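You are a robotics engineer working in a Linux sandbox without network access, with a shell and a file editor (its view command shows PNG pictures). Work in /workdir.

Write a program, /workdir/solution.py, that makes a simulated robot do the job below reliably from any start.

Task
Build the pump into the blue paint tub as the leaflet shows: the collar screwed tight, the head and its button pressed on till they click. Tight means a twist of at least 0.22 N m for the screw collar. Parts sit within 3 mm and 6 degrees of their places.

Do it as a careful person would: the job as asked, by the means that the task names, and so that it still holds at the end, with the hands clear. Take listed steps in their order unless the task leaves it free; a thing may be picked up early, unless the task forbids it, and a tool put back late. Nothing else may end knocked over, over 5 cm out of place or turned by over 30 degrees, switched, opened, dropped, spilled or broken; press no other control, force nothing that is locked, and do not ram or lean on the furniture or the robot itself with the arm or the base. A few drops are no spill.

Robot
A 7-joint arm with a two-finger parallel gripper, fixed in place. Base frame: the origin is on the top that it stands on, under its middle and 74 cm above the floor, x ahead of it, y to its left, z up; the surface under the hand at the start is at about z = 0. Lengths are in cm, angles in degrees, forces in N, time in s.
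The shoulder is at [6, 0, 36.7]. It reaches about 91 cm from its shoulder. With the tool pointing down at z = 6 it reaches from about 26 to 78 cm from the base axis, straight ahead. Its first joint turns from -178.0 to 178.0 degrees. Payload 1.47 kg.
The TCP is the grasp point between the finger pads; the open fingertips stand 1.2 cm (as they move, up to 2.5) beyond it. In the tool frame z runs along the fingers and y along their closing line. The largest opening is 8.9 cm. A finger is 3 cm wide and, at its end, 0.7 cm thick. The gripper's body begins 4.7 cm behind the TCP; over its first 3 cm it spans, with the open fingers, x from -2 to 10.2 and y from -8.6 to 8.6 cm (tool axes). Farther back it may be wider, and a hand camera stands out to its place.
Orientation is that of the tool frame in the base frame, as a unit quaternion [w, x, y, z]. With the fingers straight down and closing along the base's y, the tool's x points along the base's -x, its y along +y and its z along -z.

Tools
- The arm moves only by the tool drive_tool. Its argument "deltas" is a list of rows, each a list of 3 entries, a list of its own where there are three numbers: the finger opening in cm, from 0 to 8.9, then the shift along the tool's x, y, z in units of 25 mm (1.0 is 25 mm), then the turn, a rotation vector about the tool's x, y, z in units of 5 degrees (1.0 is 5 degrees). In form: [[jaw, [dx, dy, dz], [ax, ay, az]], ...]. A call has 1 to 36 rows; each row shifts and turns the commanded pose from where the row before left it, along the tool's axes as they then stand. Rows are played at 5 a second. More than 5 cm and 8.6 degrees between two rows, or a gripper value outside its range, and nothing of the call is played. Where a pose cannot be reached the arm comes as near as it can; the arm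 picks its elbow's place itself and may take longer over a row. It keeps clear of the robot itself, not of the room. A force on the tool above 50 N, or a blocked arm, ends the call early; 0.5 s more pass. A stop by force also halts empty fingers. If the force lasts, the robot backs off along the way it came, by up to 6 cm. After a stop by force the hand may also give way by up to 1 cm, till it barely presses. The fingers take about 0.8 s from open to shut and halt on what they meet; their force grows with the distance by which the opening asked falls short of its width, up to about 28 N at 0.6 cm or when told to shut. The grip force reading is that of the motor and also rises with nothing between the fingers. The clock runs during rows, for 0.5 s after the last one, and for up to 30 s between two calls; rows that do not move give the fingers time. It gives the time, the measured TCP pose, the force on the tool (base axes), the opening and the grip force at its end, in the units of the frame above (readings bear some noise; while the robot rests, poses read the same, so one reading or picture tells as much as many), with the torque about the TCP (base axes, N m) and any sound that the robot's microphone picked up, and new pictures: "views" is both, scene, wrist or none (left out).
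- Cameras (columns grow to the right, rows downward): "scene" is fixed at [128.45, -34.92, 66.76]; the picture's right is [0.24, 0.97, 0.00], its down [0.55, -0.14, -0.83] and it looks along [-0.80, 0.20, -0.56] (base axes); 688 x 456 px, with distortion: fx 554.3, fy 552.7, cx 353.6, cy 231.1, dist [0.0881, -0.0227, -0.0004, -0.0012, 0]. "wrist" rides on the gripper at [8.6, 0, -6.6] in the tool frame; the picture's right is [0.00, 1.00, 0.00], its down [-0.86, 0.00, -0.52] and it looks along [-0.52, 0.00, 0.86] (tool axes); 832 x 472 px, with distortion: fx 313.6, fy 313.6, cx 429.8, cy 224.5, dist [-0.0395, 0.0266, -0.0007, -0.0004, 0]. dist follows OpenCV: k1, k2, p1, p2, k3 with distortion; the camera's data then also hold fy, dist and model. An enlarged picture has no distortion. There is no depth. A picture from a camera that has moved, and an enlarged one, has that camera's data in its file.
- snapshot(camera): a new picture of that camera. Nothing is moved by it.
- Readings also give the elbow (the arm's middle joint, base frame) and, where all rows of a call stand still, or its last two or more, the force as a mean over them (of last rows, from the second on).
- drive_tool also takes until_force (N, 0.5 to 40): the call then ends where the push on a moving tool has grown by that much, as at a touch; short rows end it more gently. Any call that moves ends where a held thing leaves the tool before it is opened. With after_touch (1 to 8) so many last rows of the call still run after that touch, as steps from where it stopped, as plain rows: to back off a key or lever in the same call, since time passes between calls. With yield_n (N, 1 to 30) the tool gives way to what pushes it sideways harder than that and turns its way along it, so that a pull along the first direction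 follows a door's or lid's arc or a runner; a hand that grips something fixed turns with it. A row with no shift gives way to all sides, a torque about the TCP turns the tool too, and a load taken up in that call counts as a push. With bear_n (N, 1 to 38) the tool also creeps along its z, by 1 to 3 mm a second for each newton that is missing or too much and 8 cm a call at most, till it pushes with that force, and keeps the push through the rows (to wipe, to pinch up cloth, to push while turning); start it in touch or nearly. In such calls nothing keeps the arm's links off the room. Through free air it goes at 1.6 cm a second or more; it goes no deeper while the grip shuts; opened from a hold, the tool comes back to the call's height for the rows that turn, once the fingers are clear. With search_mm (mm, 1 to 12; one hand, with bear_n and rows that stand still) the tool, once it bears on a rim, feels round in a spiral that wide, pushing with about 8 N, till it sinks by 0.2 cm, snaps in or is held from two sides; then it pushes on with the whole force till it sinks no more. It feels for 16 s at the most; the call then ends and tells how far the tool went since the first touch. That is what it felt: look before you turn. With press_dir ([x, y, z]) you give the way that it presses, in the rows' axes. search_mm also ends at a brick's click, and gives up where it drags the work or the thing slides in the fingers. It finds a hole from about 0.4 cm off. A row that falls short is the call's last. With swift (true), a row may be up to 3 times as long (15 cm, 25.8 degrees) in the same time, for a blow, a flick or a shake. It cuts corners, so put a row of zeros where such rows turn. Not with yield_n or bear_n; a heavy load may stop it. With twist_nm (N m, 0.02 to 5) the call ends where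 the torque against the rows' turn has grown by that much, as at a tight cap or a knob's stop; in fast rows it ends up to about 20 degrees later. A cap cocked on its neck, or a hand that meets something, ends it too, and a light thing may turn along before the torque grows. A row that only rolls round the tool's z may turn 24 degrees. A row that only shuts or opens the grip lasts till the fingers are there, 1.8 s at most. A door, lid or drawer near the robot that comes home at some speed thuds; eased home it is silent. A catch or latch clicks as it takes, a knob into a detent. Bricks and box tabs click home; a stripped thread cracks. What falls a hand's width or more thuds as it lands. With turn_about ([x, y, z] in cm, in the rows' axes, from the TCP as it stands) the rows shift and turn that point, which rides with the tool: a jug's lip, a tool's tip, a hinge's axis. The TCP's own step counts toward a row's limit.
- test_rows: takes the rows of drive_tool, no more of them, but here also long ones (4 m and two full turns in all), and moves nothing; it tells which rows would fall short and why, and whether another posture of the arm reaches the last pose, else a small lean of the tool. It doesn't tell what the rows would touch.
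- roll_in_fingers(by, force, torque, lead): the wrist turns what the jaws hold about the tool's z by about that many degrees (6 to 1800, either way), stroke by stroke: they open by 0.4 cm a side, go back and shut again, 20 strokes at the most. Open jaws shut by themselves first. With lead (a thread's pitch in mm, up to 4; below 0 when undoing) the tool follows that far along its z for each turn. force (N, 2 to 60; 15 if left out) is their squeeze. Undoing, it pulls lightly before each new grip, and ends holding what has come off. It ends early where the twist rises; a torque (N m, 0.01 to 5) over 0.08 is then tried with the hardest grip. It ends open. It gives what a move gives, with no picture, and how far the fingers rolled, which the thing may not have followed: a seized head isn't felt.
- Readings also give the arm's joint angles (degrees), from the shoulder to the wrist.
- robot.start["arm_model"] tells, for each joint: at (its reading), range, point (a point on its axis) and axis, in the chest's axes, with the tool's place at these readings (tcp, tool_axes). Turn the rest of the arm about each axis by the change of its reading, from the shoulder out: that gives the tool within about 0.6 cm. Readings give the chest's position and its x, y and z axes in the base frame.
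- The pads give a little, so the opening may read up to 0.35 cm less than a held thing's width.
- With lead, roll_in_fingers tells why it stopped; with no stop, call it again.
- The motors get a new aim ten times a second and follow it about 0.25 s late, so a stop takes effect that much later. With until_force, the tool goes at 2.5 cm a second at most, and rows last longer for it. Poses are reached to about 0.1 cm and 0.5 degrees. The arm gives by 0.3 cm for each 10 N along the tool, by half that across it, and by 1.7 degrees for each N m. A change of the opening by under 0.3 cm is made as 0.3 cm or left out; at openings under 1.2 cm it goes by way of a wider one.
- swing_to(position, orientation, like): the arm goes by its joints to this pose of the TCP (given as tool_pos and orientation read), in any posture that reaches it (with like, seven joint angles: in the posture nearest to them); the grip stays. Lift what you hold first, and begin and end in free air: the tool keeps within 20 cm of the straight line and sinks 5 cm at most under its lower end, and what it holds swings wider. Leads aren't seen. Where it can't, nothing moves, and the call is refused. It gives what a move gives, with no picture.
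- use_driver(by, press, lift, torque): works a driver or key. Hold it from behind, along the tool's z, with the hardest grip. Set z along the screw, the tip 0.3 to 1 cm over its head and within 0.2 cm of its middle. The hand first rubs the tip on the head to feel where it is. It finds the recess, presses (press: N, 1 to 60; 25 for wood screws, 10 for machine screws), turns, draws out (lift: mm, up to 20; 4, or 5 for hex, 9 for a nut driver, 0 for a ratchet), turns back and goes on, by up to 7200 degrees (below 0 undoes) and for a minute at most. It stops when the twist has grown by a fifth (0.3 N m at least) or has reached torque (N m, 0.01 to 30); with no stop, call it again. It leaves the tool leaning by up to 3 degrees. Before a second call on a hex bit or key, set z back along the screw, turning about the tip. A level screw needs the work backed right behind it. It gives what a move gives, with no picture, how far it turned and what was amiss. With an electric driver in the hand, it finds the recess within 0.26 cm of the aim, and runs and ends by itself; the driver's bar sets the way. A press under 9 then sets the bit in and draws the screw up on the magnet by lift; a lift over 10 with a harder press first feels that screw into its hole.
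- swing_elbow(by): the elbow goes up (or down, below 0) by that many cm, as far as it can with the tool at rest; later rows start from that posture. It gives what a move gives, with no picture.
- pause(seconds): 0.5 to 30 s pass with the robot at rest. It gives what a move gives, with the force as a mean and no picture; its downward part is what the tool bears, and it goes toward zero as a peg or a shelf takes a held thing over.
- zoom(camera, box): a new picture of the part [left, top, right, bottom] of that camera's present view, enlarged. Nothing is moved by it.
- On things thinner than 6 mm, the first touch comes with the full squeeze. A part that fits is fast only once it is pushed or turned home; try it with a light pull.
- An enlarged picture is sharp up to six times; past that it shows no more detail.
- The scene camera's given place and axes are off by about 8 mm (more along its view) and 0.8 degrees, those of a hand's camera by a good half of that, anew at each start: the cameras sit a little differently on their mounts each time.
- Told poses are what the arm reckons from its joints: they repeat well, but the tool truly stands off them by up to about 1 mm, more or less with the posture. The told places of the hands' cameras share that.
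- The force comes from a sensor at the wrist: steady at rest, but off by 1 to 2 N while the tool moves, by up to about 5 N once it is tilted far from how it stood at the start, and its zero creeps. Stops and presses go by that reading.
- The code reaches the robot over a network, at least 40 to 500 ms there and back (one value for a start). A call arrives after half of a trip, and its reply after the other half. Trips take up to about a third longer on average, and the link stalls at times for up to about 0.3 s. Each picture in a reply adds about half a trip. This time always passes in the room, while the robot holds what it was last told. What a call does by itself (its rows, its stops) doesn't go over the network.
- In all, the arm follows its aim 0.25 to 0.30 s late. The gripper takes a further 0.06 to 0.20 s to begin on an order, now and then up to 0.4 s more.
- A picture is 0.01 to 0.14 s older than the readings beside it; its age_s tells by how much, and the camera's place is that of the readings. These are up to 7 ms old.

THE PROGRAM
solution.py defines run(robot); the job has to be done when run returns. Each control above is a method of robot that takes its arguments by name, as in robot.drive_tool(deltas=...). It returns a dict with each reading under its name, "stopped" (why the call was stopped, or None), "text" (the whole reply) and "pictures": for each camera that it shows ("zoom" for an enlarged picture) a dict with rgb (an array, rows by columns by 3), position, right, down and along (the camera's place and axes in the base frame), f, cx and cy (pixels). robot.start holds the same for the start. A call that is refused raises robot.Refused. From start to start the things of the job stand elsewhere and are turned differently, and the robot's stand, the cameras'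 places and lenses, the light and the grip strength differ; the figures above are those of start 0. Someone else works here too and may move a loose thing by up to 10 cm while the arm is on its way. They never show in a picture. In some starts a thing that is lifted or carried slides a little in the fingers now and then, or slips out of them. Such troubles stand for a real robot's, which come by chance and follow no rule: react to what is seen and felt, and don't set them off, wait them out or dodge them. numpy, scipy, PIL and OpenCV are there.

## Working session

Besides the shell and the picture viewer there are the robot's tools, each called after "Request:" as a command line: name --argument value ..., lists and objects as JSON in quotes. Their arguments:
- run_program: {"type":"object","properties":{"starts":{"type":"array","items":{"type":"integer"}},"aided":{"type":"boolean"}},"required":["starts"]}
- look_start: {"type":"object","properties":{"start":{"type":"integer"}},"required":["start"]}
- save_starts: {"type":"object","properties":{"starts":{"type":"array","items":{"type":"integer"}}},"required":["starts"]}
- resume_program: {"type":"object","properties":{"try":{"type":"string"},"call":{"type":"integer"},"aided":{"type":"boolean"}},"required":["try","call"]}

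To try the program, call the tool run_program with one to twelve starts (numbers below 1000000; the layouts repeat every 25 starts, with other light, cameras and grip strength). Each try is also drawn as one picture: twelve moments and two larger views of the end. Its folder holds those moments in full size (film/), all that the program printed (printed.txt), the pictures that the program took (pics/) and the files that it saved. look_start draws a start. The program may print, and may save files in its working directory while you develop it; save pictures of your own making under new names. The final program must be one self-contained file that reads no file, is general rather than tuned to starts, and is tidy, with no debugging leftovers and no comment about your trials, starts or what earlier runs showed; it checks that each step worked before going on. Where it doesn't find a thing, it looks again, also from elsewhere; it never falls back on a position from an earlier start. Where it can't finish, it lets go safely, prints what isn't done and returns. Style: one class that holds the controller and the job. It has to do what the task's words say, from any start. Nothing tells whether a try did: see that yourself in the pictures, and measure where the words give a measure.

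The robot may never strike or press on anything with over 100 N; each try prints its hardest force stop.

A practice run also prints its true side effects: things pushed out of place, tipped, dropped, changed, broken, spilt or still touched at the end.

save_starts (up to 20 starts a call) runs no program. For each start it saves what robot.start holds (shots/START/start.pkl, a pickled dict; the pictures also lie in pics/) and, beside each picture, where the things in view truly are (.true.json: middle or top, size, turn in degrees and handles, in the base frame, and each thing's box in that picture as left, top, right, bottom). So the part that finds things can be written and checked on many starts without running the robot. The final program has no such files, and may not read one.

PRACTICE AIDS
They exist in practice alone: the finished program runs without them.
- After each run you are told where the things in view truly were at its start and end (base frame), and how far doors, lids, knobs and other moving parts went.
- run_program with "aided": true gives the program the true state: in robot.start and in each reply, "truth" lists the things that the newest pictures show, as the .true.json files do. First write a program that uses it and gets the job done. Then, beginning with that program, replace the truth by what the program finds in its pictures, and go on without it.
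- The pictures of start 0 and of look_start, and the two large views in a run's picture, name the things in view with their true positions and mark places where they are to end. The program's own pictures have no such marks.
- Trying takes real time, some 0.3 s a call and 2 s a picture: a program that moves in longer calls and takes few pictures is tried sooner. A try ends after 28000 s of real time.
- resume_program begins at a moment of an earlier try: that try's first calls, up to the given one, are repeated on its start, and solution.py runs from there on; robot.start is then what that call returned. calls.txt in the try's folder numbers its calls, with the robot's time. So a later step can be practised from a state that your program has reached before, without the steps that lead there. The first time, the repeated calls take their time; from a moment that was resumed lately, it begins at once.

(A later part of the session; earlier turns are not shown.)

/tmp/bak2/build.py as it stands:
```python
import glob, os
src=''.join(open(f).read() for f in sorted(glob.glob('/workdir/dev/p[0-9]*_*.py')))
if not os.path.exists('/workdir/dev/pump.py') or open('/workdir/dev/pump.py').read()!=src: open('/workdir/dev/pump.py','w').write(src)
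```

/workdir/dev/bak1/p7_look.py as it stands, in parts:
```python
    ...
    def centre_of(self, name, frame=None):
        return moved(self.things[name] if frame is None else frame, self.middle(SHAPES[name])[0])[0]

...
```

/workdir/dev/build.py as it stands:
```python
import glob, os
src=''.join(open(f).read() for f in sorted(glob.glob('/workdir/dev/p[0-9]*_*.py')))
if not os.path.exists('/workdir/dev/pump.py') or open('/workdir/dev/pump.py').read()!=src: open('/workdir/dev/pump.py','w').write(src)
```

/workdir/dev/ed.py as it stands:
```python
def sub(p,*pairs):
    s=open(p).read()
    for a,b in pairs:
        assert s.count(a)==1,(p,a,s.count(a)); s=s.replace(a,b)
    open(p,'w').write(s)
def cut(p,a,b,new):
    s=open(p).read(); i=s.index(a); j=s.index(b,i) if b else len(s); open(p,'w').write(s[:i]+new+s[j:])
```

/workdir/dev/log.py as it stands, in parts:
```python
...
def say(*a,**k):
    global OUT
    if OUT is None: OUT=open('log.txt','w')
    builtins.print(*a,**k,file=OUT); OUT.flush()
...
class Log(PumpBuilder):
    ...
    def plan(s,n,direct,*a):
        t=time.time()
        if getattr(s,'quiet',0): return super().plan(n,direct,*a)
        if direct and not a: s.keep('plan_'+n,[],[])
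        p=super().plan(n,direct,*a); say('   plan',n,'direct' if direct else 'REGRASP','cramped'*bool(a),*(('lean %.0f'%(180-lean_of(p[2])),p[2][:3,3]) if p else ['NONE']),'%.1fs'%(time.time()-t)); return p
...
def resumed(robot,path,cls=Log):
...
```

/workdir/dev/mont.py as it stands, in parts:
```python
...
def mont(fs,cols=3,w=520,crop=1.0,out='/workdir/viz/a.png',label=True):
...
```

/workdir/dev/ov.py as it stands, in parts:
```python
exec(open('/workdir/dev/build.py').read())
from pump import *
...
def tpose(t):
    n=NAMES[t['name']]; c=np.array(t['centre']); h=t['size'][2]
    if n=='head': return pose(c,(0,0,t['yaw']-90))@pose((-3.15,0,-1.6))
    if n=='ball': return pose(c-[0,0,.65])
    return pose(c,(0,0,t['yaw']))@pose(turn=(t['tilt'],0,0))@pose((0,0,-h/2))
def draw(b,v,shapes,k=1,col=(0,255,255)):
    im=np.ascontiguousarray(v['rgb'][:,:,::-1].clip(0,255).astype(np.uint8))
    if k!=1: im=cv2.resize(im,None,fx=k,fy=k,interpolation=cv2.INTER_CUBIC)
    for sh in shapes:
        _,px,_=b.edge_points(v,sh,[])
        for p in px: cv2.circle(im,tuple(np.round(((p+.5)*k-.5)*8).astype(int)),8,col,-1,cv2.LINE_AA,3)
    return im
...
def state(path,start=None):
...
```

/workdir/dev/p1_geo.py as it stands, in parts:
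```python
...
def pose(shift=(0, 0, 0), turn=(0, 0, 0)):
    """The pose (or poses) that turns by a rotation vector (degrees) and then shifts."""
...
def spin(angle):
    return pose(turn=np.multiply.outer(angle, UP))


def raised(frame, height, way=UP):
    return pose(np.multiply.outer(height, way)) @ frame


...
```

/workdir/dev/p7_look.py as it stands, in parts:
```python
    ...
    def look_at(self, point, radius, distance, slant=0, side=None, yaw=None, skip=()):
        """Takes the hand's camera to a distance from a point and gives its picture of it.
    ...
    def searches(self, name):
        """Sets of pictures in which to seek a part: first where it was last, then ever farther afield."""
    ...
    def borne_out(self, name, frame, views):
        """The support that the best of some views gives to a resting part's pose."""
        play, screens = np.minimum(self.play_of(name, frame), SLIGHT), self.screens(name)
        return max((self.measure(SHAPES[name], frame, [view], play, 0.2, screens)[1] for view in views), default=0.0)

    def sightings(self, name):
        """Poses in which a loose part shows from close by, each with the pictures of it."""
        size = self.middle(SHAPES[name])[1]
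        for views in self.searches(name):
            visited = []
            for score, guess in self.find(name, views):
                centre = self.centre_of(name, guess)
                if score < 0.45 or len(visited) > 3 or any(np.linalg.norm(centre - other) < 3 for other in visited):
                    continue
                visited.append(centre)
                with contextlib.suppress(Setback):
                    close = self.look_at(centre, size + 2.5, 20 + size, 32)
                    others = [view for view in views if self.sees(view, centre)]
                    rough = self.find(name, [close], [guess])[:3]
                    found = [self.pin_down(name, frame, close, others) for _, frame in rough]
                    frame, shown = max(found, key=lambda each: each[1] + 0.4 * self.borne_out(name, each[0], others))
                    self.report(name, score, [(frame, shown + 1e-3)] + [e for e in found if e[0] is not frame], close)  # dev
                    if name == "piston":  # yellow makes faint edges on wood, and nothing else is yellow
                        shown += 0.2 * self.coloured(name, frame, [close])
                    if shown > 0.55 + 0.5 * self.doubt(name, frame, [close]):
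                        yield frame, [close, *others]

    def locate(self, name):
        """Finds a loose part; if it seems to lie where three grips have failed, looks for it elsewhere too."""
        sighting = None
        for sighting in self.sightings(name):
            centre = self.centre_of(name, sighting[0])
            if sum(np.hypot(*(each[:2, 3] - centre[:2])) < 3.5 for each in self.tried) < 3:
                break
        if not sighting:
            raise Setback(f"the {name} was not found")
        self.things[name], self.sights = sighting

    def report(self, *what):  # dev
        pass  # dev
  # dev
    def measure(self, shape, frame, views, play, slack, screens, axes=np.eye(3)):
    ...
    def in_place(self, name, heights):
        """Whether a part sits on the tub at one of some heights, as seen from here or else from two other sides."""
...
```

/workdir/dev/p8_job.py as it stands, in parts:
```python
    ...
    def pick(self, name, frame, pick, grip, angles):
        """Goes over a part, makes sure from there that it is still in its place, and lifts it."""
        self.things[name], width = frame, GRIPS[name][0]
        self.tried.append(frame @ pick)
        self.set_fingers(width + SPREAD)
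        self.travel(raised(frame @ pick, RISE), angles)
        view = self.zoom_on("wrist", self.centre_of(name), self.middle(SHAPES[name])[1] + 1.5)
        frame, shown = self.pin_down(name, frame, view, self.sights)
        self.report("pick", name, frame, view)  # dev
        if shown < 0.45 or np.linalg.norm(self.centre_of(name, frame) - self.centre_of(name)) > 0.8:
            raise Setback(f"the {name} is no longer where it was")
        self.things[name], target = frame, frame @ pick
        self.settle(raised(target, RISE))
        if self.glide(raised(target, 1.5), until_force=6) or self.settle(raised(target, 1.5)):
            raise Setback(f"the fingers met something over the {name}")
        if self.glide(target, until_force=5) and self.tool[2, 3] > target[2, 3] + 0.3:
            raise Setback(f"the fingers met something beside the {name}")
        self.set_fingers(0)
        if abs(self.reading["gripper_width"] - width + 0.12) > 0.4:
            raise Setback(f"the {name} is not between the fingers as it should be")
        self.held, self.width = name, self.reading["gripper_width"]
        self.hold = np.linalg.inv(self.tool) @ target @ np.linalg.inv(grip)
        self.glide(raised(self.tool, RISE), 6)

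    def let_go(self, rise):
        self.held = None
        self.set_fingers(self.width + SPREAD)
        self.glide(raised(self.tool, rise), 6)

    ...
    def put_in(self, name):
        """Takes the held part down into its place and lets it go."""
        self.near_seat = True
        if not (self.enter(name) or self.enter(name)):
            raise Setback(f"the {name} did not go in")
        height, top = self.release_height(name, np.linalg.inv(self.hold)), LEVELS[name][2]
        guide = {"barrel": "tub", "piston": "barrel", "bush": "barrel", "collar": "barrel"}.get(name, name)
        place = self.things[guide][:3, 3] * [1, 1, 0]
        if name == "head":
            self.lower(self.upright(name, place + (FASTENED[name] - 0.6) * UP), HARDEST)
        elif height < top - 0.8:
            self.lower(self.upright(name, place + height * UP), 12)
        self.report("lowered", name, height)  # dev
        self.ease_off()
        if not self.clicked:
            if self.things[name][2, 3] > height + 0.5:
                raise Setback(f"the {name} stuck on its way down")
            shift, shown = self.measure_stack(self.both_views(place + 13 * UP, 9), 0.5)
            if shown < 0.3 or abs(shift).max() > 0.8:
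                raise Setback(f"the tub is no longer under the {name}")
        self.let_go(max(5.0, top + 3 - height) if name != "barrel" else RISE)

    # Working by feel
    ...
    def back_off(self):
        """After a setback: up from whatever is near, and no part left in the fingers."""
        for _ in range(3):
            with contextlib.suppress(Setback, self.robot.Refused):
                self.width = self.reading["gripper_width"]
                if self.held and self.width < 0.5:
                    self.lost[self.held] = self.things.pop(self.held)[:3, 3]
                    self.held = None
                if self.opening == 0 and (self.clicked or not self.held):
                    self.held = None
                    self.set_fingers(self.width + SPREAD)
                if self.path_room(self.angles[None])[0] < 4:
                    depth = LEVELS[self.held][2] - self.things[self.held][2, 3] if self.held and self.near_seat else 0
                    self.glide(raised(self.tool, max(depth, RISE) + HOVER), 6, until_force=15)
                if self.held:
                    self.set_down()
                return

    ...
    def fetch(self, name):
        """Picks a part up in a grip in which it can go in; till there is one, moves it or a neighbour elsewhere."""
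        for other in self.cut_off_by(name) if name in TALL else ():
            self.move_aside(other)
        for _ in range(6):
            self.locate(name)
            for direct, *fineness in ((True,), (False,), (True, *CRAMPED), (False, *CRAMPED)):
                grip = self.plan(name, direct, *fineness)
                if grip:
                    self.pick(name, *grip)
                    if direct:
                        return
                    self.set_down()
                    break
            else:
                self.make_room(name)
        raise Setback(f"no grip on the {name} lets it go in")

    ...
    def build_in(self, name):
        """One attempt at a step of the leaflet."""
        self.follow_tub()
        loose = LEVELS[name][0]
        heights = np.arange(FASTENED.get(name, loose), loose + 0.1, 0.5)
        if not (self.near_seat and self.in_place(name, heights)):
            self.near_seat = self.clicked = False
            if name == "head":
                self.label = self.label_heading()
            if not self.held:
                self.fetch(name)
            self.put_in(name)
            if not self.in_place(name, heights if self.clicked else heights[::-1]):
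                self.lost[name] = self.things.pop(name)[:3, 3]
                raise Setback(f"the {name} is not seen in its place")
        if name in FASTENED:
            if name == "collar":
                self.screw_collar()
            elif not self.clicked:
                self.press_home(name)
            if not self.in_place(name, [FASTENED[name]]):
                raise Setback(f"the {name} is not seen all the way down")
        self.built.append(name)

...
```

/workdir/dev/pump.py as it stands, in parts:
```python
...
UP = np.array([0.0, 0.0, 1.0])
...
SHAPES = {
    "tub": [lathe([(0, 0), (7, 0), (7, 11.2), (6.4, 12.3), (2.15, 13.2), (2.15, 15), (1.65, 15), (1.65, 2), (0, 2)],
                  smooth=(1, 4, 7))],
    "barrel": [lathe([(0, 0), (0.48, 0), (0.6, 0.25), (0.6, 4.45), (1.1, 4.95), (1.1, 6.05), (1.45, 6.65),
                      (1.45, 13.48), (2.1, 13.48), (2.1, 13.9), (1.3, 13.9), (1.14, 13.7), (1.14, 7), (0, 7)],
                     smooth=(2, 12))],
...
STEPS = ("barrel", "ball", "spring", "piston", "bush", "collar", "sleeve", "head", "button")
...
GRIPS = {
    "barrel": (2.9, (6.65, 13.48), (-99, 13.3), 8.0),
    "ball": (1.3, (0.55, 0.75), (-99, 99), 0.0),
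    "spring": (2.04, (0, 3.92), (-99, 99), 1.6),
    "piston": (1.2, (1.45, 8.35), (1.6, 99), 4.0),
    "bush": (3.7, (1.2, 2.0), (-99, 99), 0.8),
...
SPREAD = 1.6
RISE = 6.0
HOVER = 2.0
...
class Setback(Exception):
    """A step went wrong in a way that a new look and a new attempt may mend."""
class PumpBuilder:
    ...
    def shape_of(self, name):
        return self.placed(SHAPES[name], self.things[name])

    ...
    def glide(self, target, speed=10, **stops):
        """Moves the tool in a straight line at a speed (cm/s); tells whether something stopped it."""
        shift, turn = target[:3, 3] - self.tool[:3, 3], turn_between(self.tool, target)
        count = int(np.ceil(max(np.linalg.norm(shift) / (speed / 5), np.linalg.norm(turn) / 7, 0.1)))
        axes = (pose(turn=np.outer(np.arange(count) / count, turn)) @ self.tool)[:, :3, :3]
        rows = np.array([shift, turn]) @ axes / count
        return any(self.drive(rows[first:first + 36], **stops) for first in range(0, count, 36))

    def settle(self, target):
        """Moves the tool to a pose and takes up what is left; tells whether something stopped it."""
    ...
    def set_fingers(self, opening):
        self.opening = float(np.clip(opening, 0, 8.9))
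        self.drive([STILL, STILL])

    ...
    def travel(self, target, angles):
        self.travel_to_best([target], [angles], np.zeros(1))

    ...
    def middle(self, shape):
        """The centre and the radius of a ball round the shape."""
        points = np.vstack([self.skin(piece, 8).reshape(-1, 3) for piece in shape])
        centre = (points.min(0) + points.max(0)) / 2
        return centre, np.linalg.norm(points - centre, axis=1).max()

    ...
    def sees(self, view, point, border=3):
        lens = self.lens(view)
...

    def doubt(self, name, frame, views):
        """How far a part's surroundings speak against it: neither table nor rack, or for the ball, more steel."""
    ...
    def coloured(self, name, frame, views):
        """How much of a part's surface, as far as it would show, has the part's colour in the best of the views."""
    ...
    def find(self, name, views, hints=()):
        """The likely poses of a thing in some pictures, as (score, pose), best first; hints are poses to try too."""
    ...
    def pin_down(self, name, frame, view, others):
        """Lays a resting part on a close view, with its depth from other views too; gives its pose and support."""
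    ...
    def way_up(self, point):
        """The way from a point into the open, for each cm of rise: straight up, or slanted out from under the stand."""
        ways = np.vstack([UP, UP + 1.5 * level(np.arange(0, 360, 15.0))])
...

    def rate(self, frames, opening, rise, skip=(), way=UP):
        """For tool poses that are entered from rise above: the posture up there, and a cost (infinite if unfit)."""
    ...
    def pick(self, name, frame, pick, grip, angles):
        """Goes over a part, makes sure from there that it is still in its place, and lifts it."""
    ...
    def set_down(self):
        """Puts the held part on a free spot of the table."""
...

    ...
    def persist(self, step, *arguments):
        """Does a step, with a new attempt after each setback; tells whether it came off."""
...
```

```bash
paste /tmp/o1 /tmp/o2
```

```text
D50 [1.5 0.  1. ]	D50 [1.5 0.  1. ]
collar	sleeve
(10, 16) gap -1.5 [' - ', ' - '] [1.5 0. ]	(10, 16) gap -1.5 [' - ', ' - '] [1.5 0. ]
(12, 16) gap -1.5 [' - ', 'D60'] [1.5 0. ]	(12, 16) gap -1.5 [' - ', 'D60'] [1.5 0. ]
(14, 16) gap -0.5 [' - ', 'D40'] [1.5 0. ]	(14, 16) gap -0.5 [' - ', 'D40'] [1.5 0. ]
(16, 16) gap 1.5 [' - ', 'D20'] [1.5 0. ]	(16, 16) gap 1.5 [' - ', 'D20'] [1.5 0. ]
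(18, 16) gap 3.5 ['D20', 'D20'] [1.5 0. ]	(18, 16) gap 3.5 ['D20', 'D20'] [1.5 0. ]
(20, 16) gap 5.5 ['D20', 'D20'] [1.5 0. ]	(20, 16) gap 5.5 ['D20', 'D20'] [1.5 0. ]
(15, 5) gap 0.5 [' - ', 'D40'] [1.5 0. ]	(15, 5) gap 0.5 [' - ', 'D40'] [1.5 0. ]
(17, 5) gap 2.5 ['D50', 'D30'] [1.5 0. ]	(17, 5) gap 2.5 ['D60', 'D30'] [1.5 0. ]
(19, 5) gap 4.5 ['D30', 'D10'] [1.5 0. ]	(19, 5) gap 4.5 ['D30', 'D10'] [1.5 0. ]
(21, 5) gap 6.5 ['D30', 'D10'] [1.5 0. ]	(21, 5) gap 6.5 ['D30', 'D10'] [1.5 0. ]
(23, 5) gap 8.5 ['D20', 'D10'] [1.5 0. ]	(23, 5) gap 8.5 ['D20', 'D10'] [1.5 0. ]
(12, 20) gap -1.5 [' - ', 'D50'] [1.5 0. ]	(12, 20) gap -1.5 [' - ', 'D60'] [1.5 0. ]
(12, 23) gap 1.5 ['D60', 'D30'] [0.  1.5]	(12, 23) gap 1.5 [' - ', 'D30'] [0.  1.5]
(12, 25) gap 3.5 ['D20', 'D20'] [0.  1.5]	(12, 25) gap 3.5 ['D20', 'D20'] [0.  1.5]
(12, 27) gap 5.5 ['D 0', 'D 0'] [0.  1.5]	(12, 27) gap 5.5 ['D 0', 'D 0'] [0.  1.5]
(4, 19) gap -1.5 [' - ', 'R60'] [0.  1.5]	(4, 19) gap -1.5 [' - ', 'D60'] [0.  1.5]
(4, 22) gap 0.5 [' - ', 'd41'] [1.3  0.75]	(4, 22) gap 0.5 [' - ', 'D40'] [1.06 1.06]
(4, 25) gap 3.5 ['D20', 'D20'] [0.  1.5]	(4, 25) gap 3.5 ['D20', 'D20'] [0.  1.5]
(4, 28) gap 6.5 ['D 0', 'D 0'] [0.  1.5]	(4, 28) gap 6.5 ['D 0', 'D 0'] [0.  1.5]
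(16, -12) gap 1.5 [' - ', 'D30'] [1.5 0. ]	(16, -12) gap 1.5 [' - ', 'D30'] [1.5 0. ]
(18, -12) gap 3.5 ['D30', 'D10'] [1.5 0. ]	(18, -12) gap 3.5 ['D30', 'D10'] [1.5 0. ]
(20, -12) gap 5.5 ['D20', 'D20'] [1.5 0. ]	(20, -12) gap 5.5 ['D20', 'D10'] [1.5 0. ]
(10, -16) gap 1.0 [' - ', 'D30'] [-0.  -1.5]	(10, -16) gap 1.0 [' - ', 'D30'] [-0.  -1.5]
(10, -19) gap 4.0 ['D20', 'D20'] [-0.  -1.5]	(10, -19) gap 4.0 ['D20', 'D20'] [-0.  -1.5]
(10, -22) gap 7.0 ['D20', 'D10'] [-0.  -1.5]	(10, -22) gap 7.0 ['D20', 'D 0'] [-0.  -1.5]
```

```bash
cd /workdir/dev; cat > /tmp/e.py <<'EOF'
import sys; sys.path.insert(0,'/workdir/dev')
from ed import *
sub('p8_job.py',
('''        self.things[name], width = frame, GRIPS[name][0]
        self.tried.append(frame @ pick)
        self.set_fingers(width + SPREAD)
        self.travel(raised(frame @ pick, RISE), angles)
''','''        self.things[name], width, way = frame, GRIPS[name][0], self.way_up(self.centre_of(name, frame))
        self.tried.append(frame @ pick)
        self.set_fingers(width + SPREAD)
        self.travel(raised(frame @ pick, RISE, way), angles)
'''),
('''        self.settle(raised(target, RISE))
        if self.glide(raised(target, 1.5), until_force=6) or self.settle(raised(target, 1.5)):
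''','''        self.settle(raised(target, RISE, way))
        if self.glide(raised(target, 1.5, way), until_force=6) or self.settle(raised(target, 1.5, way)):
'''),
('''        self.glide(raised(self.tool, RISE), 6)

    def let_go(self, rise):
        self.held = None
        self.set_fingers(self.width + SPREAD)
''','''        self.glide(raised(self.tool, RISE, way), 6)

    def let_go(self, rise, spread=SPREAD):
        self.held = None
        self.set_fingers(self.width + spread)
'''),
('''        self.let_go(max(5.0, top + 3 - height) if name != "barrel" else RISE)
''','''        if name == "barrel":  # its flange has to drop through between the fingers
            self.let_go(RISE, 2.5 * SPREAD)
        else:
            self.let_go(max(5.0, top + 3 - height))
'''),
('''                    self.glide(raised(self.tool, max(depth, RISE) + HOVER), 6, until_force=15)
''','''                    way = self.way_up(self.tool[:3, 3] * [1, 1, 0] + UP)
                    self.glide(raised(self.tool, max(depth, RISE) + HOVER, way), 6, until_force=15)
'''),
('''        if not (self.near_seat and self.in_place(name, heights)):
''','''        lost = name in self.lost and name not in self.things
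        if not ((self.near_seat or lost) and self.in_place(name, heights)):
'''))
cut('p7_look.py','''    def sightings(self, name):''','''    def report(self''','''    def sightings(self, name):
        """Poses in which a loose part shows from close by: each with how far it is beyond doubt, and its pictures."""
        size = self.middle(SHAPES[name])[1]
        for views in self.searches(name):
            visited = []
            for score, guess in self.find(name, views):
                centre = self.centre_of(name, guess)
                if score < 0.45 or len(visited) > 3 or any(np.linalg.norm(centre - other) < 3 for other in visited):
                    continue
                visited.append(centre)
                with contextlib.suppress(Setback):
                    close = self.look_at(centre, size + 2.5, 20 + size, 32)
                    others = [view for view in views if self.sees(view, centre)]
                    rough = self.find(name, [close], [guess])[:3]
                    found = [self.pin_down(name, frame, close, others) for _, frame in rough]
                    frame, shown = max(found, key=lambda each: each[1] + 0.4 * self.borne_out(name, each[0], others))
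                    self.report(name, score, [(frame, shown + 1e-3)] + [e for e in found if e[0] is not frame], close)  # dev
                    if name == "piston":  # yellow makes faint edges on wood, and nothing else is yellow
                        shown += 0.2 * self.coloured(name, frame, [close])
                    yield shown - 0.55 - 0.5 * self.doubt(name, frame, [close]), frame, [close, *others]

    def locate(self, name):
        """Finds a loose part: its first plain sighting where three grips have not failed, or else the best of all."""
        best = -0.15, None, []
        for margin, frame, sights in self.sightings(name):
            centre = self.centre_of(name, frame)
            if sum(np.hypot(*(each[:2, 3] - centre[:2])) < 3.5 for each in self.tried) > 2:
                margin = min(margin, -0.05)
            best = max(best, (margin, frame, sights), key=lambda each: each[0])
            if margin > 0:
                break
        if not best[2]:
            raise Setback(f"the {name} was not found")
        _, self.things[name], self.sights = best

''')
EOF
python /tmp/e.py
cat > t57.py <<'EOF'
from ov import *
ims=[]
for f in('040_start74/v037_loc_collar','040_start74/v041_loc_collar'):
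    b,V,T=state('/workdir/runs/'+f+'.pkl'); ims.append(draw(b,V[0],[b.shape_of('stand')]))
for r,ks in(('040_start47',(1,5)),('040_start74',None)):
    b,V,T=state(glob.glob('/workdir/runs/%s/v*_survey.pkl'%r)[0])
    for k in ks or [k for k,v in enumerate(V) if b.sees(v,np.array([14.5,10,10.]),-50)][:2]: ims.append(draw(b,V[k],[b.shape_of('stand')]))
mont(ims,3,600)
b,V,T=state('/workdir/runs/040_start47/v014_loc_barrel.pkl'); print(b.doubt('barrel',tpose(T['barrel']),V))
EOF
OMP_NUM_THREADS=1 python t57.py
```

```text
0.1941176470588235
```

View /workdir/viz/a.png

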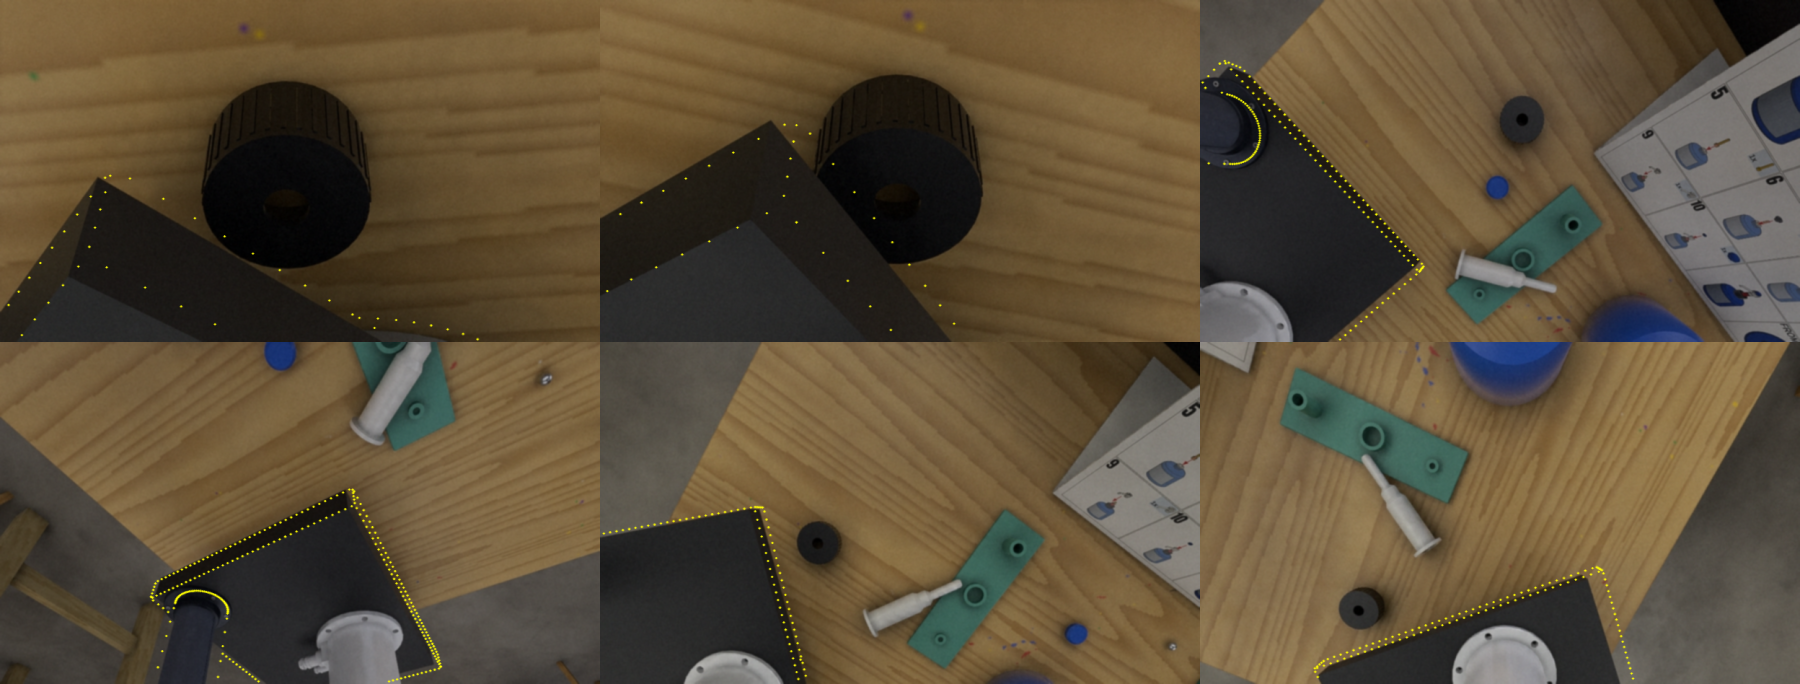

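```bash
cd /workdir/dev; cat > /tmp/e.py <<'EOF'
import sys; sys.path.insert(0,'/workdir/dev')
from ed import *
sub('p8_job.py',
('''        lost = name in self.lost and name not in self.things
        if not ((self.near_seat or lost) and self.in_place(name, heights)):
            self.near_seat = self.clicked = False
''','''        if not (self.near_seat and self.in_place(name, heights)):
            self.clicked = False
'''),
('''        for _ in range(6):
            self.locate(name)
''','''        for _ in range(6):
            self.locate(name)
            self.near_seat = False
'''))
EOF
python /tmp/e.py; cat rdrop.py cfg.json; grep -n '==' ../runs/040_start74/log.txt | sed -n 6,8p; ls ../runs/040_start74/*begin_collar*
```

```text
from log import *
import json
CFG=json.load(open('/workdir/dev/cfg.json'))
class Drop(Log):
    """Forces drops: jobs maps a part to a list of (mode, tilt, height)."""
    jobs=CFG['jobs']
    def pick(s,n,*a):
        todo=s.jobs.get(n); mode=todo[0][0] if todo else None
        if mode=='early':
            glide=s.glide
            def short(T,speed=10,**k):
                if s.held and speed==6: s.glide=glide; return glide(raised(s.tool,todo[0][2]),6)
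                return glide(T,speed,**k)
            s.glide=short
        try: super().pick(n,*a)
        finally: s.__dict__.pop('glide',None)
        if not todo: return
        mode,tilt,up=todo.pop(0)
        if mode=='none': return
        if mode in('table','roll','side'):
            sp=s.free_spots()[0]; yaws=np.arange(0,360,15.)
            F=hand_frame(yaws,tilt,sp+8*UP) if mode=='table' else hand_frame(yaws,0,sp+12*UP)@pose(turn=(tilt,0,0))
            if mode=='side': F=hand_frame(yaws,80,sp+12*UP)@spin(tilt)
            A,C=s.rate(F,s.width,4,[n]); s.travel_to_best(raised(F,4),A,C)
            low=min(s.lowest(n,s.things[n])-up,s.hand_room(s.tool[None],s.width+2,[n])[0] if 0 else (moved(s.tool,s.hand_spheres(s.width+2)[:,:3])[:,2]-s.hand_spheres(s.width+2)[:,3]).min()-.5)
            s.glide(raised(s.tool,-low))
        say(s.stamp(),'FORCED DROP',n,mode,tilt,s.things[n][:3,3].round(1),'low %.1f'%s.lowest(n,s.things[n]))
        z=[[0,0,0],[0,0,0]]
        s.robot.drive_tool(deltas=[[min(8.9,s.width+2),*z]]*3); s.glide(raised(s.tool,5)) if 0 else None
        up_=(s.tool[2,:3]*.8).tolist(); s.robot.drive_tool(deltas=[[min(8.9,s.width+2),up_,[0,0,0]]]*3); s.robot.drive_tool(deltas=[[0,*z]]*3)
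        s.drive([STILL])
def run(robot):
    b=resumed(robot,glob.glob(CFG['pkl'])[0],Drop)
    try:
        for n in STEPS:
            if n in b.built or n not in CFG['steps']: continue
            b.tried,b.near_seat,b.clicked=[],False,False
            if not b.persist(b.build_in,n): pump.print('FAILED',n); b.give_up(); return
        if 'spout' in CFG['steps']: pump.print('spout',b.persist(b.aim_spout))
        pump.print('DONE')
    except Exception: pump.print(traceback.format_exc())
{"pkl":"/workdir/runs/028_start35/v073_begin_button.pkl","steps":["button","spout"],"jobs":{}}
69:[284|497|601|v32] == collar 276 231
75:[297|523|622|v36] == collar 276 231
84:[304|536|648|v40] == collar 276 246
../runs/040_start74/v032_begin_collar.pkl
../runs/040_start74/v036_begin_collar.pkl
../runs/040_start74/v040_begin_collar.pkl
../runs/040_start74/v044_begin_collar.pkl
../runs/040_start74/v048_begin_collar.pkl
../runs/040_start74/v052_begin_collar.pkl
../runs/040_start74/v056_begin_collar.pkl
```

```bash
cd /workdir; echo '{"pkl":"/workdir/runs/040_start74/v036_begin_collar.pkl","steps":["collar","sleeve","head","button","spout"],"jobs":{}}' > dev/cfg.json; echo "import sys; sys.path.insert(0,'/workdir/dev'); from rdrop import run" > solution.py; cd dev; python -c "import ov"
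```

```text
(no output)
```

Request:
resume_program --try "040_start74" --call 297 --aided true

```text
start 74: the program ran to its end; ended at 1066 s after 302 calls; force stops 0; side effects: none; picture: runs/041_start74/film.png
truly, at the start (base frame, cm): blue paint tub middle [42.4, -14.0, 7.5], turned 64.0 degrees; pump barrel middle [29.8, 6.0, 1.8], turned -76.0 degrees; valve ball middle [65.8, -7.4, 0.7], turned 105.0 degrees; pump spring middle [52.2, -23.7, 2.0], turned 129.0 degrees; pump piston middle [58.5, -19.4, 4.3], turned -3.0 degrees; guide bush middle [65.2, -17.6, 1.4], turned -91.0 degrees; lock sleeve middle [59.2, -41.0, 1.3], turned 101.0 degrees; screw collar middle [18.7, 16.4, 1.5], turned -166.0 degrees; pump head middle [76.3, -16.9, 5.6], turned 57.0 degrees; blue button middle [51.9, -2.8, 0.9], turned 4.0 degrees; well rack middle [38.2, 5.7, 2.4], turned -45.0 degrees; peg rack middle [69.2, -21.8, 2.7], turned -33.0 degrees; leaflet middle [72.0, 9.2, 13.3], turned -45.0 degrees
truly, at the end (base frame, cm): blue paint tub middle [42.4, -13.9, 7.5], turned 58.0 degrees; lock sleeve middle [42.5, -13.9, 17.9], turned 54.0 degrees; screw collar middle [42.4, -13.9, 15.1], turned -75.0 degrees; pump head middle [45.2, -15.5, 21.3], turned 58.0 degrees; blue button middle [42.5, -13.9, 23.4], turned -55.0 degrees; well rack middle [38.2, 5.7, 2.4], turned -45.0 degrees
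[104|761|356|v12] setback: the sleeve is no longer where it was
[302|1065|920|v34] spout True
[302|1065|920|v34] DONE
```

```bash
cd /workdir; head -24 runs/041_start74/log.txt | cut -c1-200; grep -nE 'spout|seated (head|button|sleeve|collar)' runs/040_start{49,46,48,70,73}/log.txt runs/041_start74/log.txt | cut -c1-170; cat > dev/t58.py <<'EOF'
from ov import *
for r in('040_start49','040_start46','040_start48','040_start70','040_start73','041_start74'):
    b,V,T=state(sorted(glob.glob('/workdir/runs/%s/v*_spout.pkl'%r))[-1],int(r.split('start')[1])) if r[:3]=='040' else (None,)*3
    if b: print(r,{n:(np.round(np.subtract(T[n]['centre'],T['tub']['centre'])[:2],1).tolist(),T[n]['tilt']) for n in('collar','sleeve','button')},T['head']['tilt'])
EOF
cd dev; OMP_NUM_THREADS=1 python t58.py
```

```text
   MOVED collar [13.6, 15.6, 1.5] [18.7, 16.4, 1.5] -169.0 -166.0 1
[1|521|1|v1] == collar 117 117
   stack ['scene'] [ 0.01 -0.02] 0.60 err [ 0.16 -0.01 -0.16] 
[8|533|13|v2] locate collar 1.44 ['0.82@0', '0.58@180', '0.30@91'] [18.8  16.46 -0.06] err [ 0.1   0.06 -0.06] lean 0/0
   plan collar direct  lean 20 [-0.37 -0.1   3.43] 0.4s
[12|540|19|v4] pick collar sup 0.91 d 0.11 err [ 0.15 -0.01 -0.11] lean 0/0 tool lean 20
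   stack ['scene'] [ 0.   -0.02] 0.62 err [ 0.15 -0.01 -0.16] 
   stack ['wrist', 'scene'] [-0.03 -0.04] 0.60 err [ 0.12 -0.03 -0.16] 
[28|563|45|v5] held collar sup ['0.89', '0.21'] err [ 0.03 -0.   -0.12] lean 0/0 slid [-0.    0.07  0.05] [ 0. -0. -0.] | piston err [ 0.17 -0.09 -0.19] lean 1/0
   entry [0. 0.] z 20.23 [-0.2 -0.1 -0.4] None
   lowered z 14.64 want 14.60 [ 0.8 -0.3 -0.1] None
   stack ['wrist', 'scene'] [0.06 0.01] 0.62 err [ 0.18 -0.02 -0.16] 
[43|585|78|v6] seated collar 0.96/0.80 [ 0.01  0.09 14.4 ] err [ 0.13  0.05 -0.2 ] lean 0/0
   rolled 120.0 2  [42.5, -13.96, 17.63] 113.9
   rolled 120.0 2  [42.43, -14.02, 17.43] 113.3
   rolled 120.0 2  [42.43, -14.05, 17.28] 114.0
   rolled 120.0 2  [42.42, -14.02, 17.11] 114.0
   rolled 120.0 2  [42.45, -14.1, 17.07] 112.9
   rolled 120.0 2  [42.42, -14.05, 17.01] 112.7
   rolled 120.0 2  [42.45, -14.04, 16.81] 113.9
   STOPPED roll_in_fingers the twist at the wrist rose to the torque asked for [42.48, -14.03, 16.75] [0.0, 0.9, -0.8]
   rolled 62.0 3 the twist at the wri [42.48, -14.03, 16.75] 59.8
   tw -0.02/-0   tw -0.06/5   tw 0.32/10[92|740|337|v7] seated collar 0.90/0.67 [ 0.04  0.09 13.5 ] err [ 0.17 -0.04 -0.1 ] lean 0/0
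[92|740|337|v8] == sleeve 212 172
runs/040_start49/log.txt:77:[325|495|662|v37] seated collar 0.93/0.91 [-0.03  0.05 14.51] err [ 0.14  0.01 -0.09] lean 0/0
runs/040_start49/log.txt:87:   tw 0.00/0   tw 0.01/5   tw 0.37/10[376|644|915|v38] seated collar 0.90/0.80 [-0.01 -0.03 13.58] err [ 0.17 -0.17 -0.02] lean 0/0
runs/040_start49/log.txt:100:[425|709|997|v45] seated sleeve 0.93/0.95 [ 0.   -0.03 16.53] err [ 0.12 -0.17 -0.07] lean 0/0
runs/040_start49/log.txt:114:[499|817|1256|v51] seated head 0.96/0.83 [ 0.03 -0.08 19.56] err [ 0.1  -0.09 -0.01] lean 1/2 yaw 0.4
runs/040_start49/log.txt:115:[501|817|1259|v52] seated head 0.96/0.82 [ 0.03 -0.09 19.57] err [ 0.1  -0.11 -0.  ] lean 1/2 yaw 0.4
runs/040_start49/log.txt:127:[540|869|1324|v58] seated button 0.85/0.95 [ 0.06 -0.06 22.63] err [ 0.11 -0.07 -0.12] lean 1/1
runs/040_start49/log.txt:129: 26.72/32[571|912|1470|v59] seated button 0.81/0.94 [ 0.1  -0.16 22.55] err [ 0.15 -0.17 -0.  ] lean 0/0
runs/040_start49/log.txt:132:[583|926|1486|v60] spout sup 0.79 off -2.8 err [ 0.15 -0.09 -0.02] lean 1/0 yaw 0.8
runs/040_start49/log.txt:135:[603|957|1520|v61] spout sup 0.83 off -0.1 err [ 0.2  -0.09  0.01] lean 1/0 yaw 0.3
runs/040_start46/log.txt:77:[305|382|544|v37] seated collar 0.95/0.94 [-0.01  0.09 14.62] err [-0.03  0.03  0.02] lean 0/0
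runs/040_start46/log.txt:87:   tw 0.00/0   tw 0.05/5   tw 0.18/9   tw 0.31/12[361|526|810|v38] seated collar 0.89/0.85 [-0.11 -0.04 13.61] err [-0.04 -0.    0.01] lean 0/
runs/040_start46/log.txt:105:[414|584|883|v48] seated sleeve 0.93/0.99 [-0.04  0.18 16.61] err [ 0.   -0.04  0.01] lean 0/0
runs/040_start46/log.txt:119:[484|666|1080|v54] seated head 0.88/0.91 [-0.11  0.14 19.64] err [-0.07  0.02  0.04] lean 0/0 yaw -0.1
runs/040_start46/log.txt:120:[486|666|1081|v55] seated head 0.88/0.90 [-0.1   0.14 19.64] err [-0.07  0.02  0.04] lean 0/0 yaw -0.1
runs/040_start46/log.txt:132:[532|714|1144|v61] seated button 0.87/0.96 [ 0.    0.2  22.76] err [-0.06 -0.02  0.01] lean 0/0
runs/040_start46/log.txt:134: 26.66/26[563|749|1256|v62] seated button 0.83/0.96 [ 0.    0.15 22.57] err [-0.07  0.02  0.02] lean 1/0
runs/040_start46/log.txt:137:[575|762|1271|v63] spout sup 0.82 off -0.2 err [-0.05 -0.1   0.17] lean 1/0 yaw -0.6
runs/040_start48/log.txt:84:[318|408|542|v42] seated collar 0.89/0.86 [ 0.   -0.01 14.69] err [0.01 0.08 0.09] lean 0/0
runs/040_start48/log.txt:94:   tw 0.08/3   tw 0.06/5   tw 0.29/9   tw 0.20/10   tw 0.16/12   tw 0.38/10[380|558|818|v43] seated collar 0.84/0.68 [-0.07 -0.19 13.54] err [
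runs/040_start48/log.txt:106:[429|613|895|v49] seated sleeve 0.91/0.98 [-0.08 -0.21 16.56] err [-0.07  0.03 -0.04] lean 0/0
runs/040_start48/log.txt:120:[496|694|1125|v55] seated head 0.88/0.81 [ 0.03 -0.09 19.53] err [-0.07 -0.04 -0.1 ] lean 2/2 yaw -0.7
runs/040_start48/log.txt:121:[498|694|1127|v56] seated head 0.89/0.81 [ 0.03 -0.08 19.54] err [-0.07 -0.03 -0.1 ] lean 2/2 yaw -0.7
runs/040_start48/log.txt:133:[540|744|1189|v62] seated button 0.83/0.98 [ 0.06 -0.1  22.64] err [-0.01  0.01 -0.11] lean 1/1
runs/040_start48/log.txt:135: 26.64/34[579|788|1344|v63] seated button 0.87/0.98 [ 0.04 -0.09 22.51] err [-0.04  0.   -0.04] lean 1/0
runs/040_start48/log.txt:138:[591|801|1357|v64] spout sup 0.79 off -1.4 err [-0.02  0.03 -0.01] lean 2/0 yaw 0.1
runs/040_start70/log.txt:83:[315|467|604|v39] seated collar 0.93/0.80 [ 0.04  0.08 14.65] err [-0.12 -0.03  0.05] lean 0/0
runs/040_start70/log.txt:93:   tw 0.00/0   tw 0.00/5   tw 0.10/9   tw 0.29/10   tw 0.35/12[372|622|876|v40] seated collar 0.91/0.79 [-0.03  0.05 13.67] err [-0.08  0.03  
runs/040_start70/log.txt:105:[415|681|954|v46] seated sleeve 0.95/0.97 [ 0.03  0.07 16.64] err [-0.13 -0.07  0.04] lean 0/0
runs/040_start70/log.txt:129:[508|829|1216|v54] seated head 0.82/0.97 [ 0.03  0.08 19.65] err [-0.09 -0.04  0.11] lean 2/0 yaw -0.4
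runs/040_start70/log.txt:130:[510|829|1219|v55] seated head 0.82/0.97 [ 0.03  0.08 19.65] err [-0.09 -0.04  0.11] lean 2/0 yaw -0.4
runs/040_start70/log.txt:148:[571|917|1322|v65] seated button 0.94/0.96 [ 0.1  -0.   22.73] err [-0.08 -0.13 -0.02] lean 0/0
runs/040_start70/log.txt:150: 26.65/34[605|964|1493|v66] seated button 0.85/0.96 [ 0.05  0.04 22.61] err [-0.14 -0.09  0.06] lean 0/0
runs/040_start70/log.txt:153:[617|981|1512|v67] spout sup 0.85 off 1.2 err [-0.11 -0.07  0.19] lean 0/0 yaw 0.0
runs/040_start73/log.txt:77:[302|396|516|v37] seated collar 0.87/0.95 [ 0.09  0.05 14.69] err [0.07 0.14 0.09] lean 0/0
runs/040_start73/log.txt:87:   tw 0.01/0   tw 0.02/5   tw 0.13/9   tw 0.21/11   tw 0.20/10   tw 0.20/13   tw 0.29/10   tw 0.43/11[362|552|824|v38] seated collar 0.92/0.76
runs/040_start73/log.txt:99:[410|605|886|v44] seated sleeve 0.94/0.98 [ 0.02  0.21 16.63] err [0.04 0.15 0.03] lean 0/0
runs/040_start73/log.txt:113:[481|695|1134|v50] seated head 0.94/0.82 [ 0.04  0.15 19.62] err [-0.04  0.08  0.02] lean 2/2 yaw 0.1
runs/040_start73/log.txt:114:[483|695|1136|v51] seated head 0.94/0.82 [ 0.05  0.16 19.62] err [-0.03  0.09  0.03] lean 2/2 yaw 0.1
runs/040_start73/log.txt:126:[528|744|1199|v57] seated button 0.84/0.97 [ 0.07  0.15 22.72] err [-0.01  0.09 -0.03] lean 1/1
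runs/040_start73/log.txt:128: 26.74/19[556|776|1302|v58] seated button 0.86/0.98 [ 0.05  0.12 22.57] err [-0.03  0.05  0.02] lean 0/0
runs/040_start73/log.txt:131:[568|791|1319|v59] spout sup 0.78 off 1.0 err [0.07 0.08 0.08] lean 1/0 yaw 0.5
runs/041_start74/log.txt:13:[43|585|78|v6] seated collar 0.96/0.80 [ 0.01  0.09 14.4 ] err [ 0.13  0.05 -0.2 ] lean 0/0
runs/041_start74/log.txt:23:   tw -0.02/-0   tw -0.06/5   tw 0.32/10[92|740|337|v7] seated collar 0.90/0.67 [ 0.04  0.09 13.5 ] err [ 0.17 -0.04 -0.1 ] lean 0/0
runs/041_start74/log.txt:42:[153|835|444|v18] seated sleeve 0.90/0.93 [-0.1   0.01 16.53] err [ 0.15 -0.08 -0.07] lean 0/0
runs/041_start74/log.txt:56:[216|940|680|v24] seated head 0.85/0.84 [ 0.07 -0.06 19.61] err [ 0.26 -0.13  0.06] lean 1/1 yaw 0.5
runs/041_start74/log.txt:57:[218|940|683|v25] seated head 0.85/0.84 [ 0.07 -0.06 19.6 ] err [ 0.25 -0.12  0.05] lean 1/1 yaw 0.4
runs/041_start74/log.txt:69:[261|1004|759|v31] seated button 0.84/0.97 [-0.12  0.03 22.55] err [ 0.06 -0.08 -0.2 ] lean 1/1
runs/041_start74/log.txt:71: 26.68/28[290|1048|903|v32] seated button 0.73/0.95 [ 0.12 -0.06 22.47] err [ 0.21 -0.06 -0.08] lean 1/1
runs/041_start74/log.txt:74:[302|1065|920|v33] spout sup 0.83 off -0.8 err [ 0.19 -0.04  0.04] lean 1/1 yaw 1.3
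runs/041_start74/log.txt:75:[302|1065|920|v34] !! spout True
040_start49 {'collar': ([0.0, 0.0], 0), 'sleeve': ([0.2, -0.1], 0), 'button': ([0.2, -0.1], 0)} 0
040_start46 {'collar': ([0.0, 0.0], 0), 'sleeve': ([0.1, 0.1], 0), 'button': ([0.1, 0.1], 0)} 0
040_start48 {'collar': ([0.0, 0.0], 0), 'sleeve': ([0.1, 0.1], 0), 'button': ([0.1, 0.1], 0)} 0
040_start70 {'collar': ([0.0, 0.0], 0), 'sleeve': ([0.1, 0.1], 0), 'button': ([0.1, 0.1], 0)} 0
040_start73 {'collar': ([0.0, 0.0], 0), 'sleeve': ([0.1, 0.1], 0), 'button': ([0.1, 0.1], 0)} 0
```

```bash
cd /workdir; tail -62 runs/037_start24/calls.txt | awk '{printf "%s:%s ", $1, $4}'; echo; ls runs/037_start24/pics | grep png | tail -8; sed -n 125,137p runs/040_start49/log.txt | cut -c1-420
```

```text
539:pause 540:drive_tool 541:drive_tool 542:drive_tool 543:zoom 544:zoom 545:drive_tool 546:drive_tool 547:drive_tool 548:drive_tool 549:drive_tool 550:drive_tool 551:pause 552:drive_tool 553:zoom 554:zoom 555:drive_tool 556:drive_tool 557:zoom 558:zoom 559:drive_tool 560:swing_to 561:pause 562:drive_tool 563:drive_tool 564:pause 565:drive_tool 566:drive_tool 567:drive_tool 568:drive_tool 569:drive_tool 570:drive_tool 571:drive_tool 572:drive_tool 573:drive_tool 574:drive_tool 575:drive_tool 576:drive_tool 577:drive_tool 578:drive_tool 579:drive_tool 580:drive_tool 581:drive_tool 582:drive_tool 583:drive_tool 584:drive_tool 585:drive_tool 586:zoom 587:zoom 588:zoom 589:zoom 590:swing_to 591:pause 592:zoom 593:swing_to 594:swing_to 595:swing_to 596:pause 597:zoom 598:swing_to 599:pause 600:zoom 
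607_zoom.png
636_zoom.png
637_zoom.png
638_zoom.png
639_zoom.png
642_zoom.png
647_zoom.png
650_zoom.png
   lowered z 22.74 want 22.60 [-0.1  0.1  0.7] stop
   stack ['wrist', 'scene'] [-0.02 -0.01] 0.67 err [ 0.22 -0.12 -0.03] 
[540|869|1324|v58] seated button 0.85/0.95 [ 0.06 -0.06 22.63] err [ 0.11 -0.07 -0.12] lean 1/1
 26.92/3 26.91/5 26.90/8 26.92/10 26.92/12 26.89/13 26.88/14 26.87/16 26.87/18 26.85/19 26.83/21 26.80/22 26.80/24 26.78/25 26.77/27 26.76/30   heard snap drive_tool
 26.72/32[571|912|1470|v59] seated button 0.81/0.94 [ 0.1  -0.16 22.55] err [ 0.15 -0.17 -0.  ] lean 0/0
   stack ['scene'] [-0.02 -0.02] 0.62 err [ 0.22 -0.13 -0.03] 
[580|923|1482|v60] label -36.0 err -1.0
[583|926|1486|v60] spout sup 0.79 off -2.8 err [ 0.15 -0.09 -0.02] lean 1/0 yaw 0.8
   stack ['scene'] [-0.03 -0.03] 0.60 err [ 0.22 -0.13 -0.03] 
[600|953|1517|v61] label -35.8 err -0.8
[603|957|1520|v61] spout sup 0.83 off -0.1 err [ 0.2  -0.09  0.01] lean 1/0 yaw 0.3
[603|957|1520|v62] !! DONE
```

```bash
cd /workdir; cat > dev/pr5.py <<'EOF'
from log import *
def run(robot):
    b=resumed(robot,'/workdir/runs/040_start74/v036_begin_collar.pkl')
    try:
      for n,P in(('collar',(13.6,15.6)),('sleeve',(12.5,19)),('button',(15,8)),('button',(12.5,22.5))):
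        b.now=n; b.tried=[]; b.locate(n); here=b.things[n]
        there=pose((*P,0)); b.things[n]=there; p=b.plan(n,True); way=b.way_up(b.centre_of(n)); b.things[n]=here
        g=p[1]; F=here@spin(np.arange(0,360,10.))@g; A,C=b.rate(F,GRIPS[n][0]+SPREAD,RISE); i=C.argmin()
        b.pick(n,here@spin(10.*i),g,g,A[i])
        T=p[0]@g; b.travel(raised(T,RISE,way),p[3]); b.settle(raised(T,RISE,way)); b.glide(raised(T,.15),until_force=5)
        b.held=None; b.set_fingers(b.width+SPREAD); b.glide(raised(b.tool,RISE,way),6)
        say('PLACED',n,b.things[n][:3,3]); b.tried=[]
        b.look_at(b.things['tub'][:3,3]+15*UP,10,30,skip=[*STEPS,'tub'])
        if b.persist(b.fetch,n): say('FETCHED',n); b.set_down()
      pump.print('DONE')
    except Exception: pump.print(traceback.format_exc())
EOF
echo "import sys; sys.path.insert(0,'/workdir/dev'); from pr5 import run" > solution.py
```

```text
(no output)
```

Request:
resume_program --try "040_start74" --call 297 --aided true

```text
start 74: the program ran to its end; ended at 1627 s after 571 calls; force stops 0; side effects: none; picture: runs/042_start74/film.png
truly, at the start (base frame, cm): blue paint tub middle [42.4, -14.0, 7.5], turned 64.0 degrees; pump barrel middle [29.8, 6.0, 1.8], turned -76.0 degrees; valve ball middle [65.8, -7.4, 0.7], turned 105.0 degrees; pump spring middle [52.2, -23.7, 2.0], turned 129.0 degrees; pump piston middle [58.5, -19.4, 4.3], turned -3.0 degrees; guide bush middle [65.2, -17.6, 1.4], turned -91.0 degrees; lock sleeve middle [59.2, -41.0, 1.3], turned 101.0 degrees; screw collar middle [18.7, 16.4, 1.5], turned -166.0 degrees; pump head middle [76.3, -16.9, 5.6], turned 57.0 degrees; blue button middle [51.9, -2.8, 0.9], turned 4.0 degrees; well rack middle [38.2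, 5.7, 2.4], turned -45.0 degrees; peg rack middle [69.2, -21.8, 2.7], turned -33.0 degrees; leaflet middle [72.0, 9.2, 13.3], turned -45.0 degrees
truly, at the end (base frame, cm): blue paint tub middle [42.4, -14.0, 7.5], turned 64.0 degrees; pump barrel middle [42.4, -13.9, 8.5], turned 7.0 degrees; pump piston middle [42.4, -13.9, 16.8], turned -49.0 degrees; guide bush middle [42.4, -13.9, 15.2], turned 61.0 degrees; lock sleeve middle [59.2, -41.0, 1.3], turned 101.0 degrees; screw collar middle [8.3, 14.9, 1.5], turned -168.0 degrees; pump head middle [76.3, -16.9, 5.6], turned 57.0 degrees; blue button middle [51.9, -2.8, 0.9], turned 4.0 degrees; peg rack middle [69.2, -21.8, 2.7], turned -33.0 degrees
[47|612|77|v7] setback: the collar is not between the fingers as it should be
[130|768|212|v9] setback: the collar was not found
[209|921|346|v10] setback: the collar was not found
[299|1094|502|v13] setback: the collar was not found
[391|1266|656|v17] setback: the collar was not found
[470|1421|785|v18] setback: the collar was not found
[560|1600|951|v23] setback: the collar can't be gripped where it lies
[567|1626|969|v25] Traceback (most recent call last):
  File "/workdir/dev/pr5.py", line 8, in run
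    g=p[1]; F=here@spin(np.arange(0,360,10.))@g; A,C=b.rate(F,GRIPS[n][0]+SPREAD,RISE); i=C.argmin()
      ~^^^
TypeError: 'NoneType' object is not subscriptable
```

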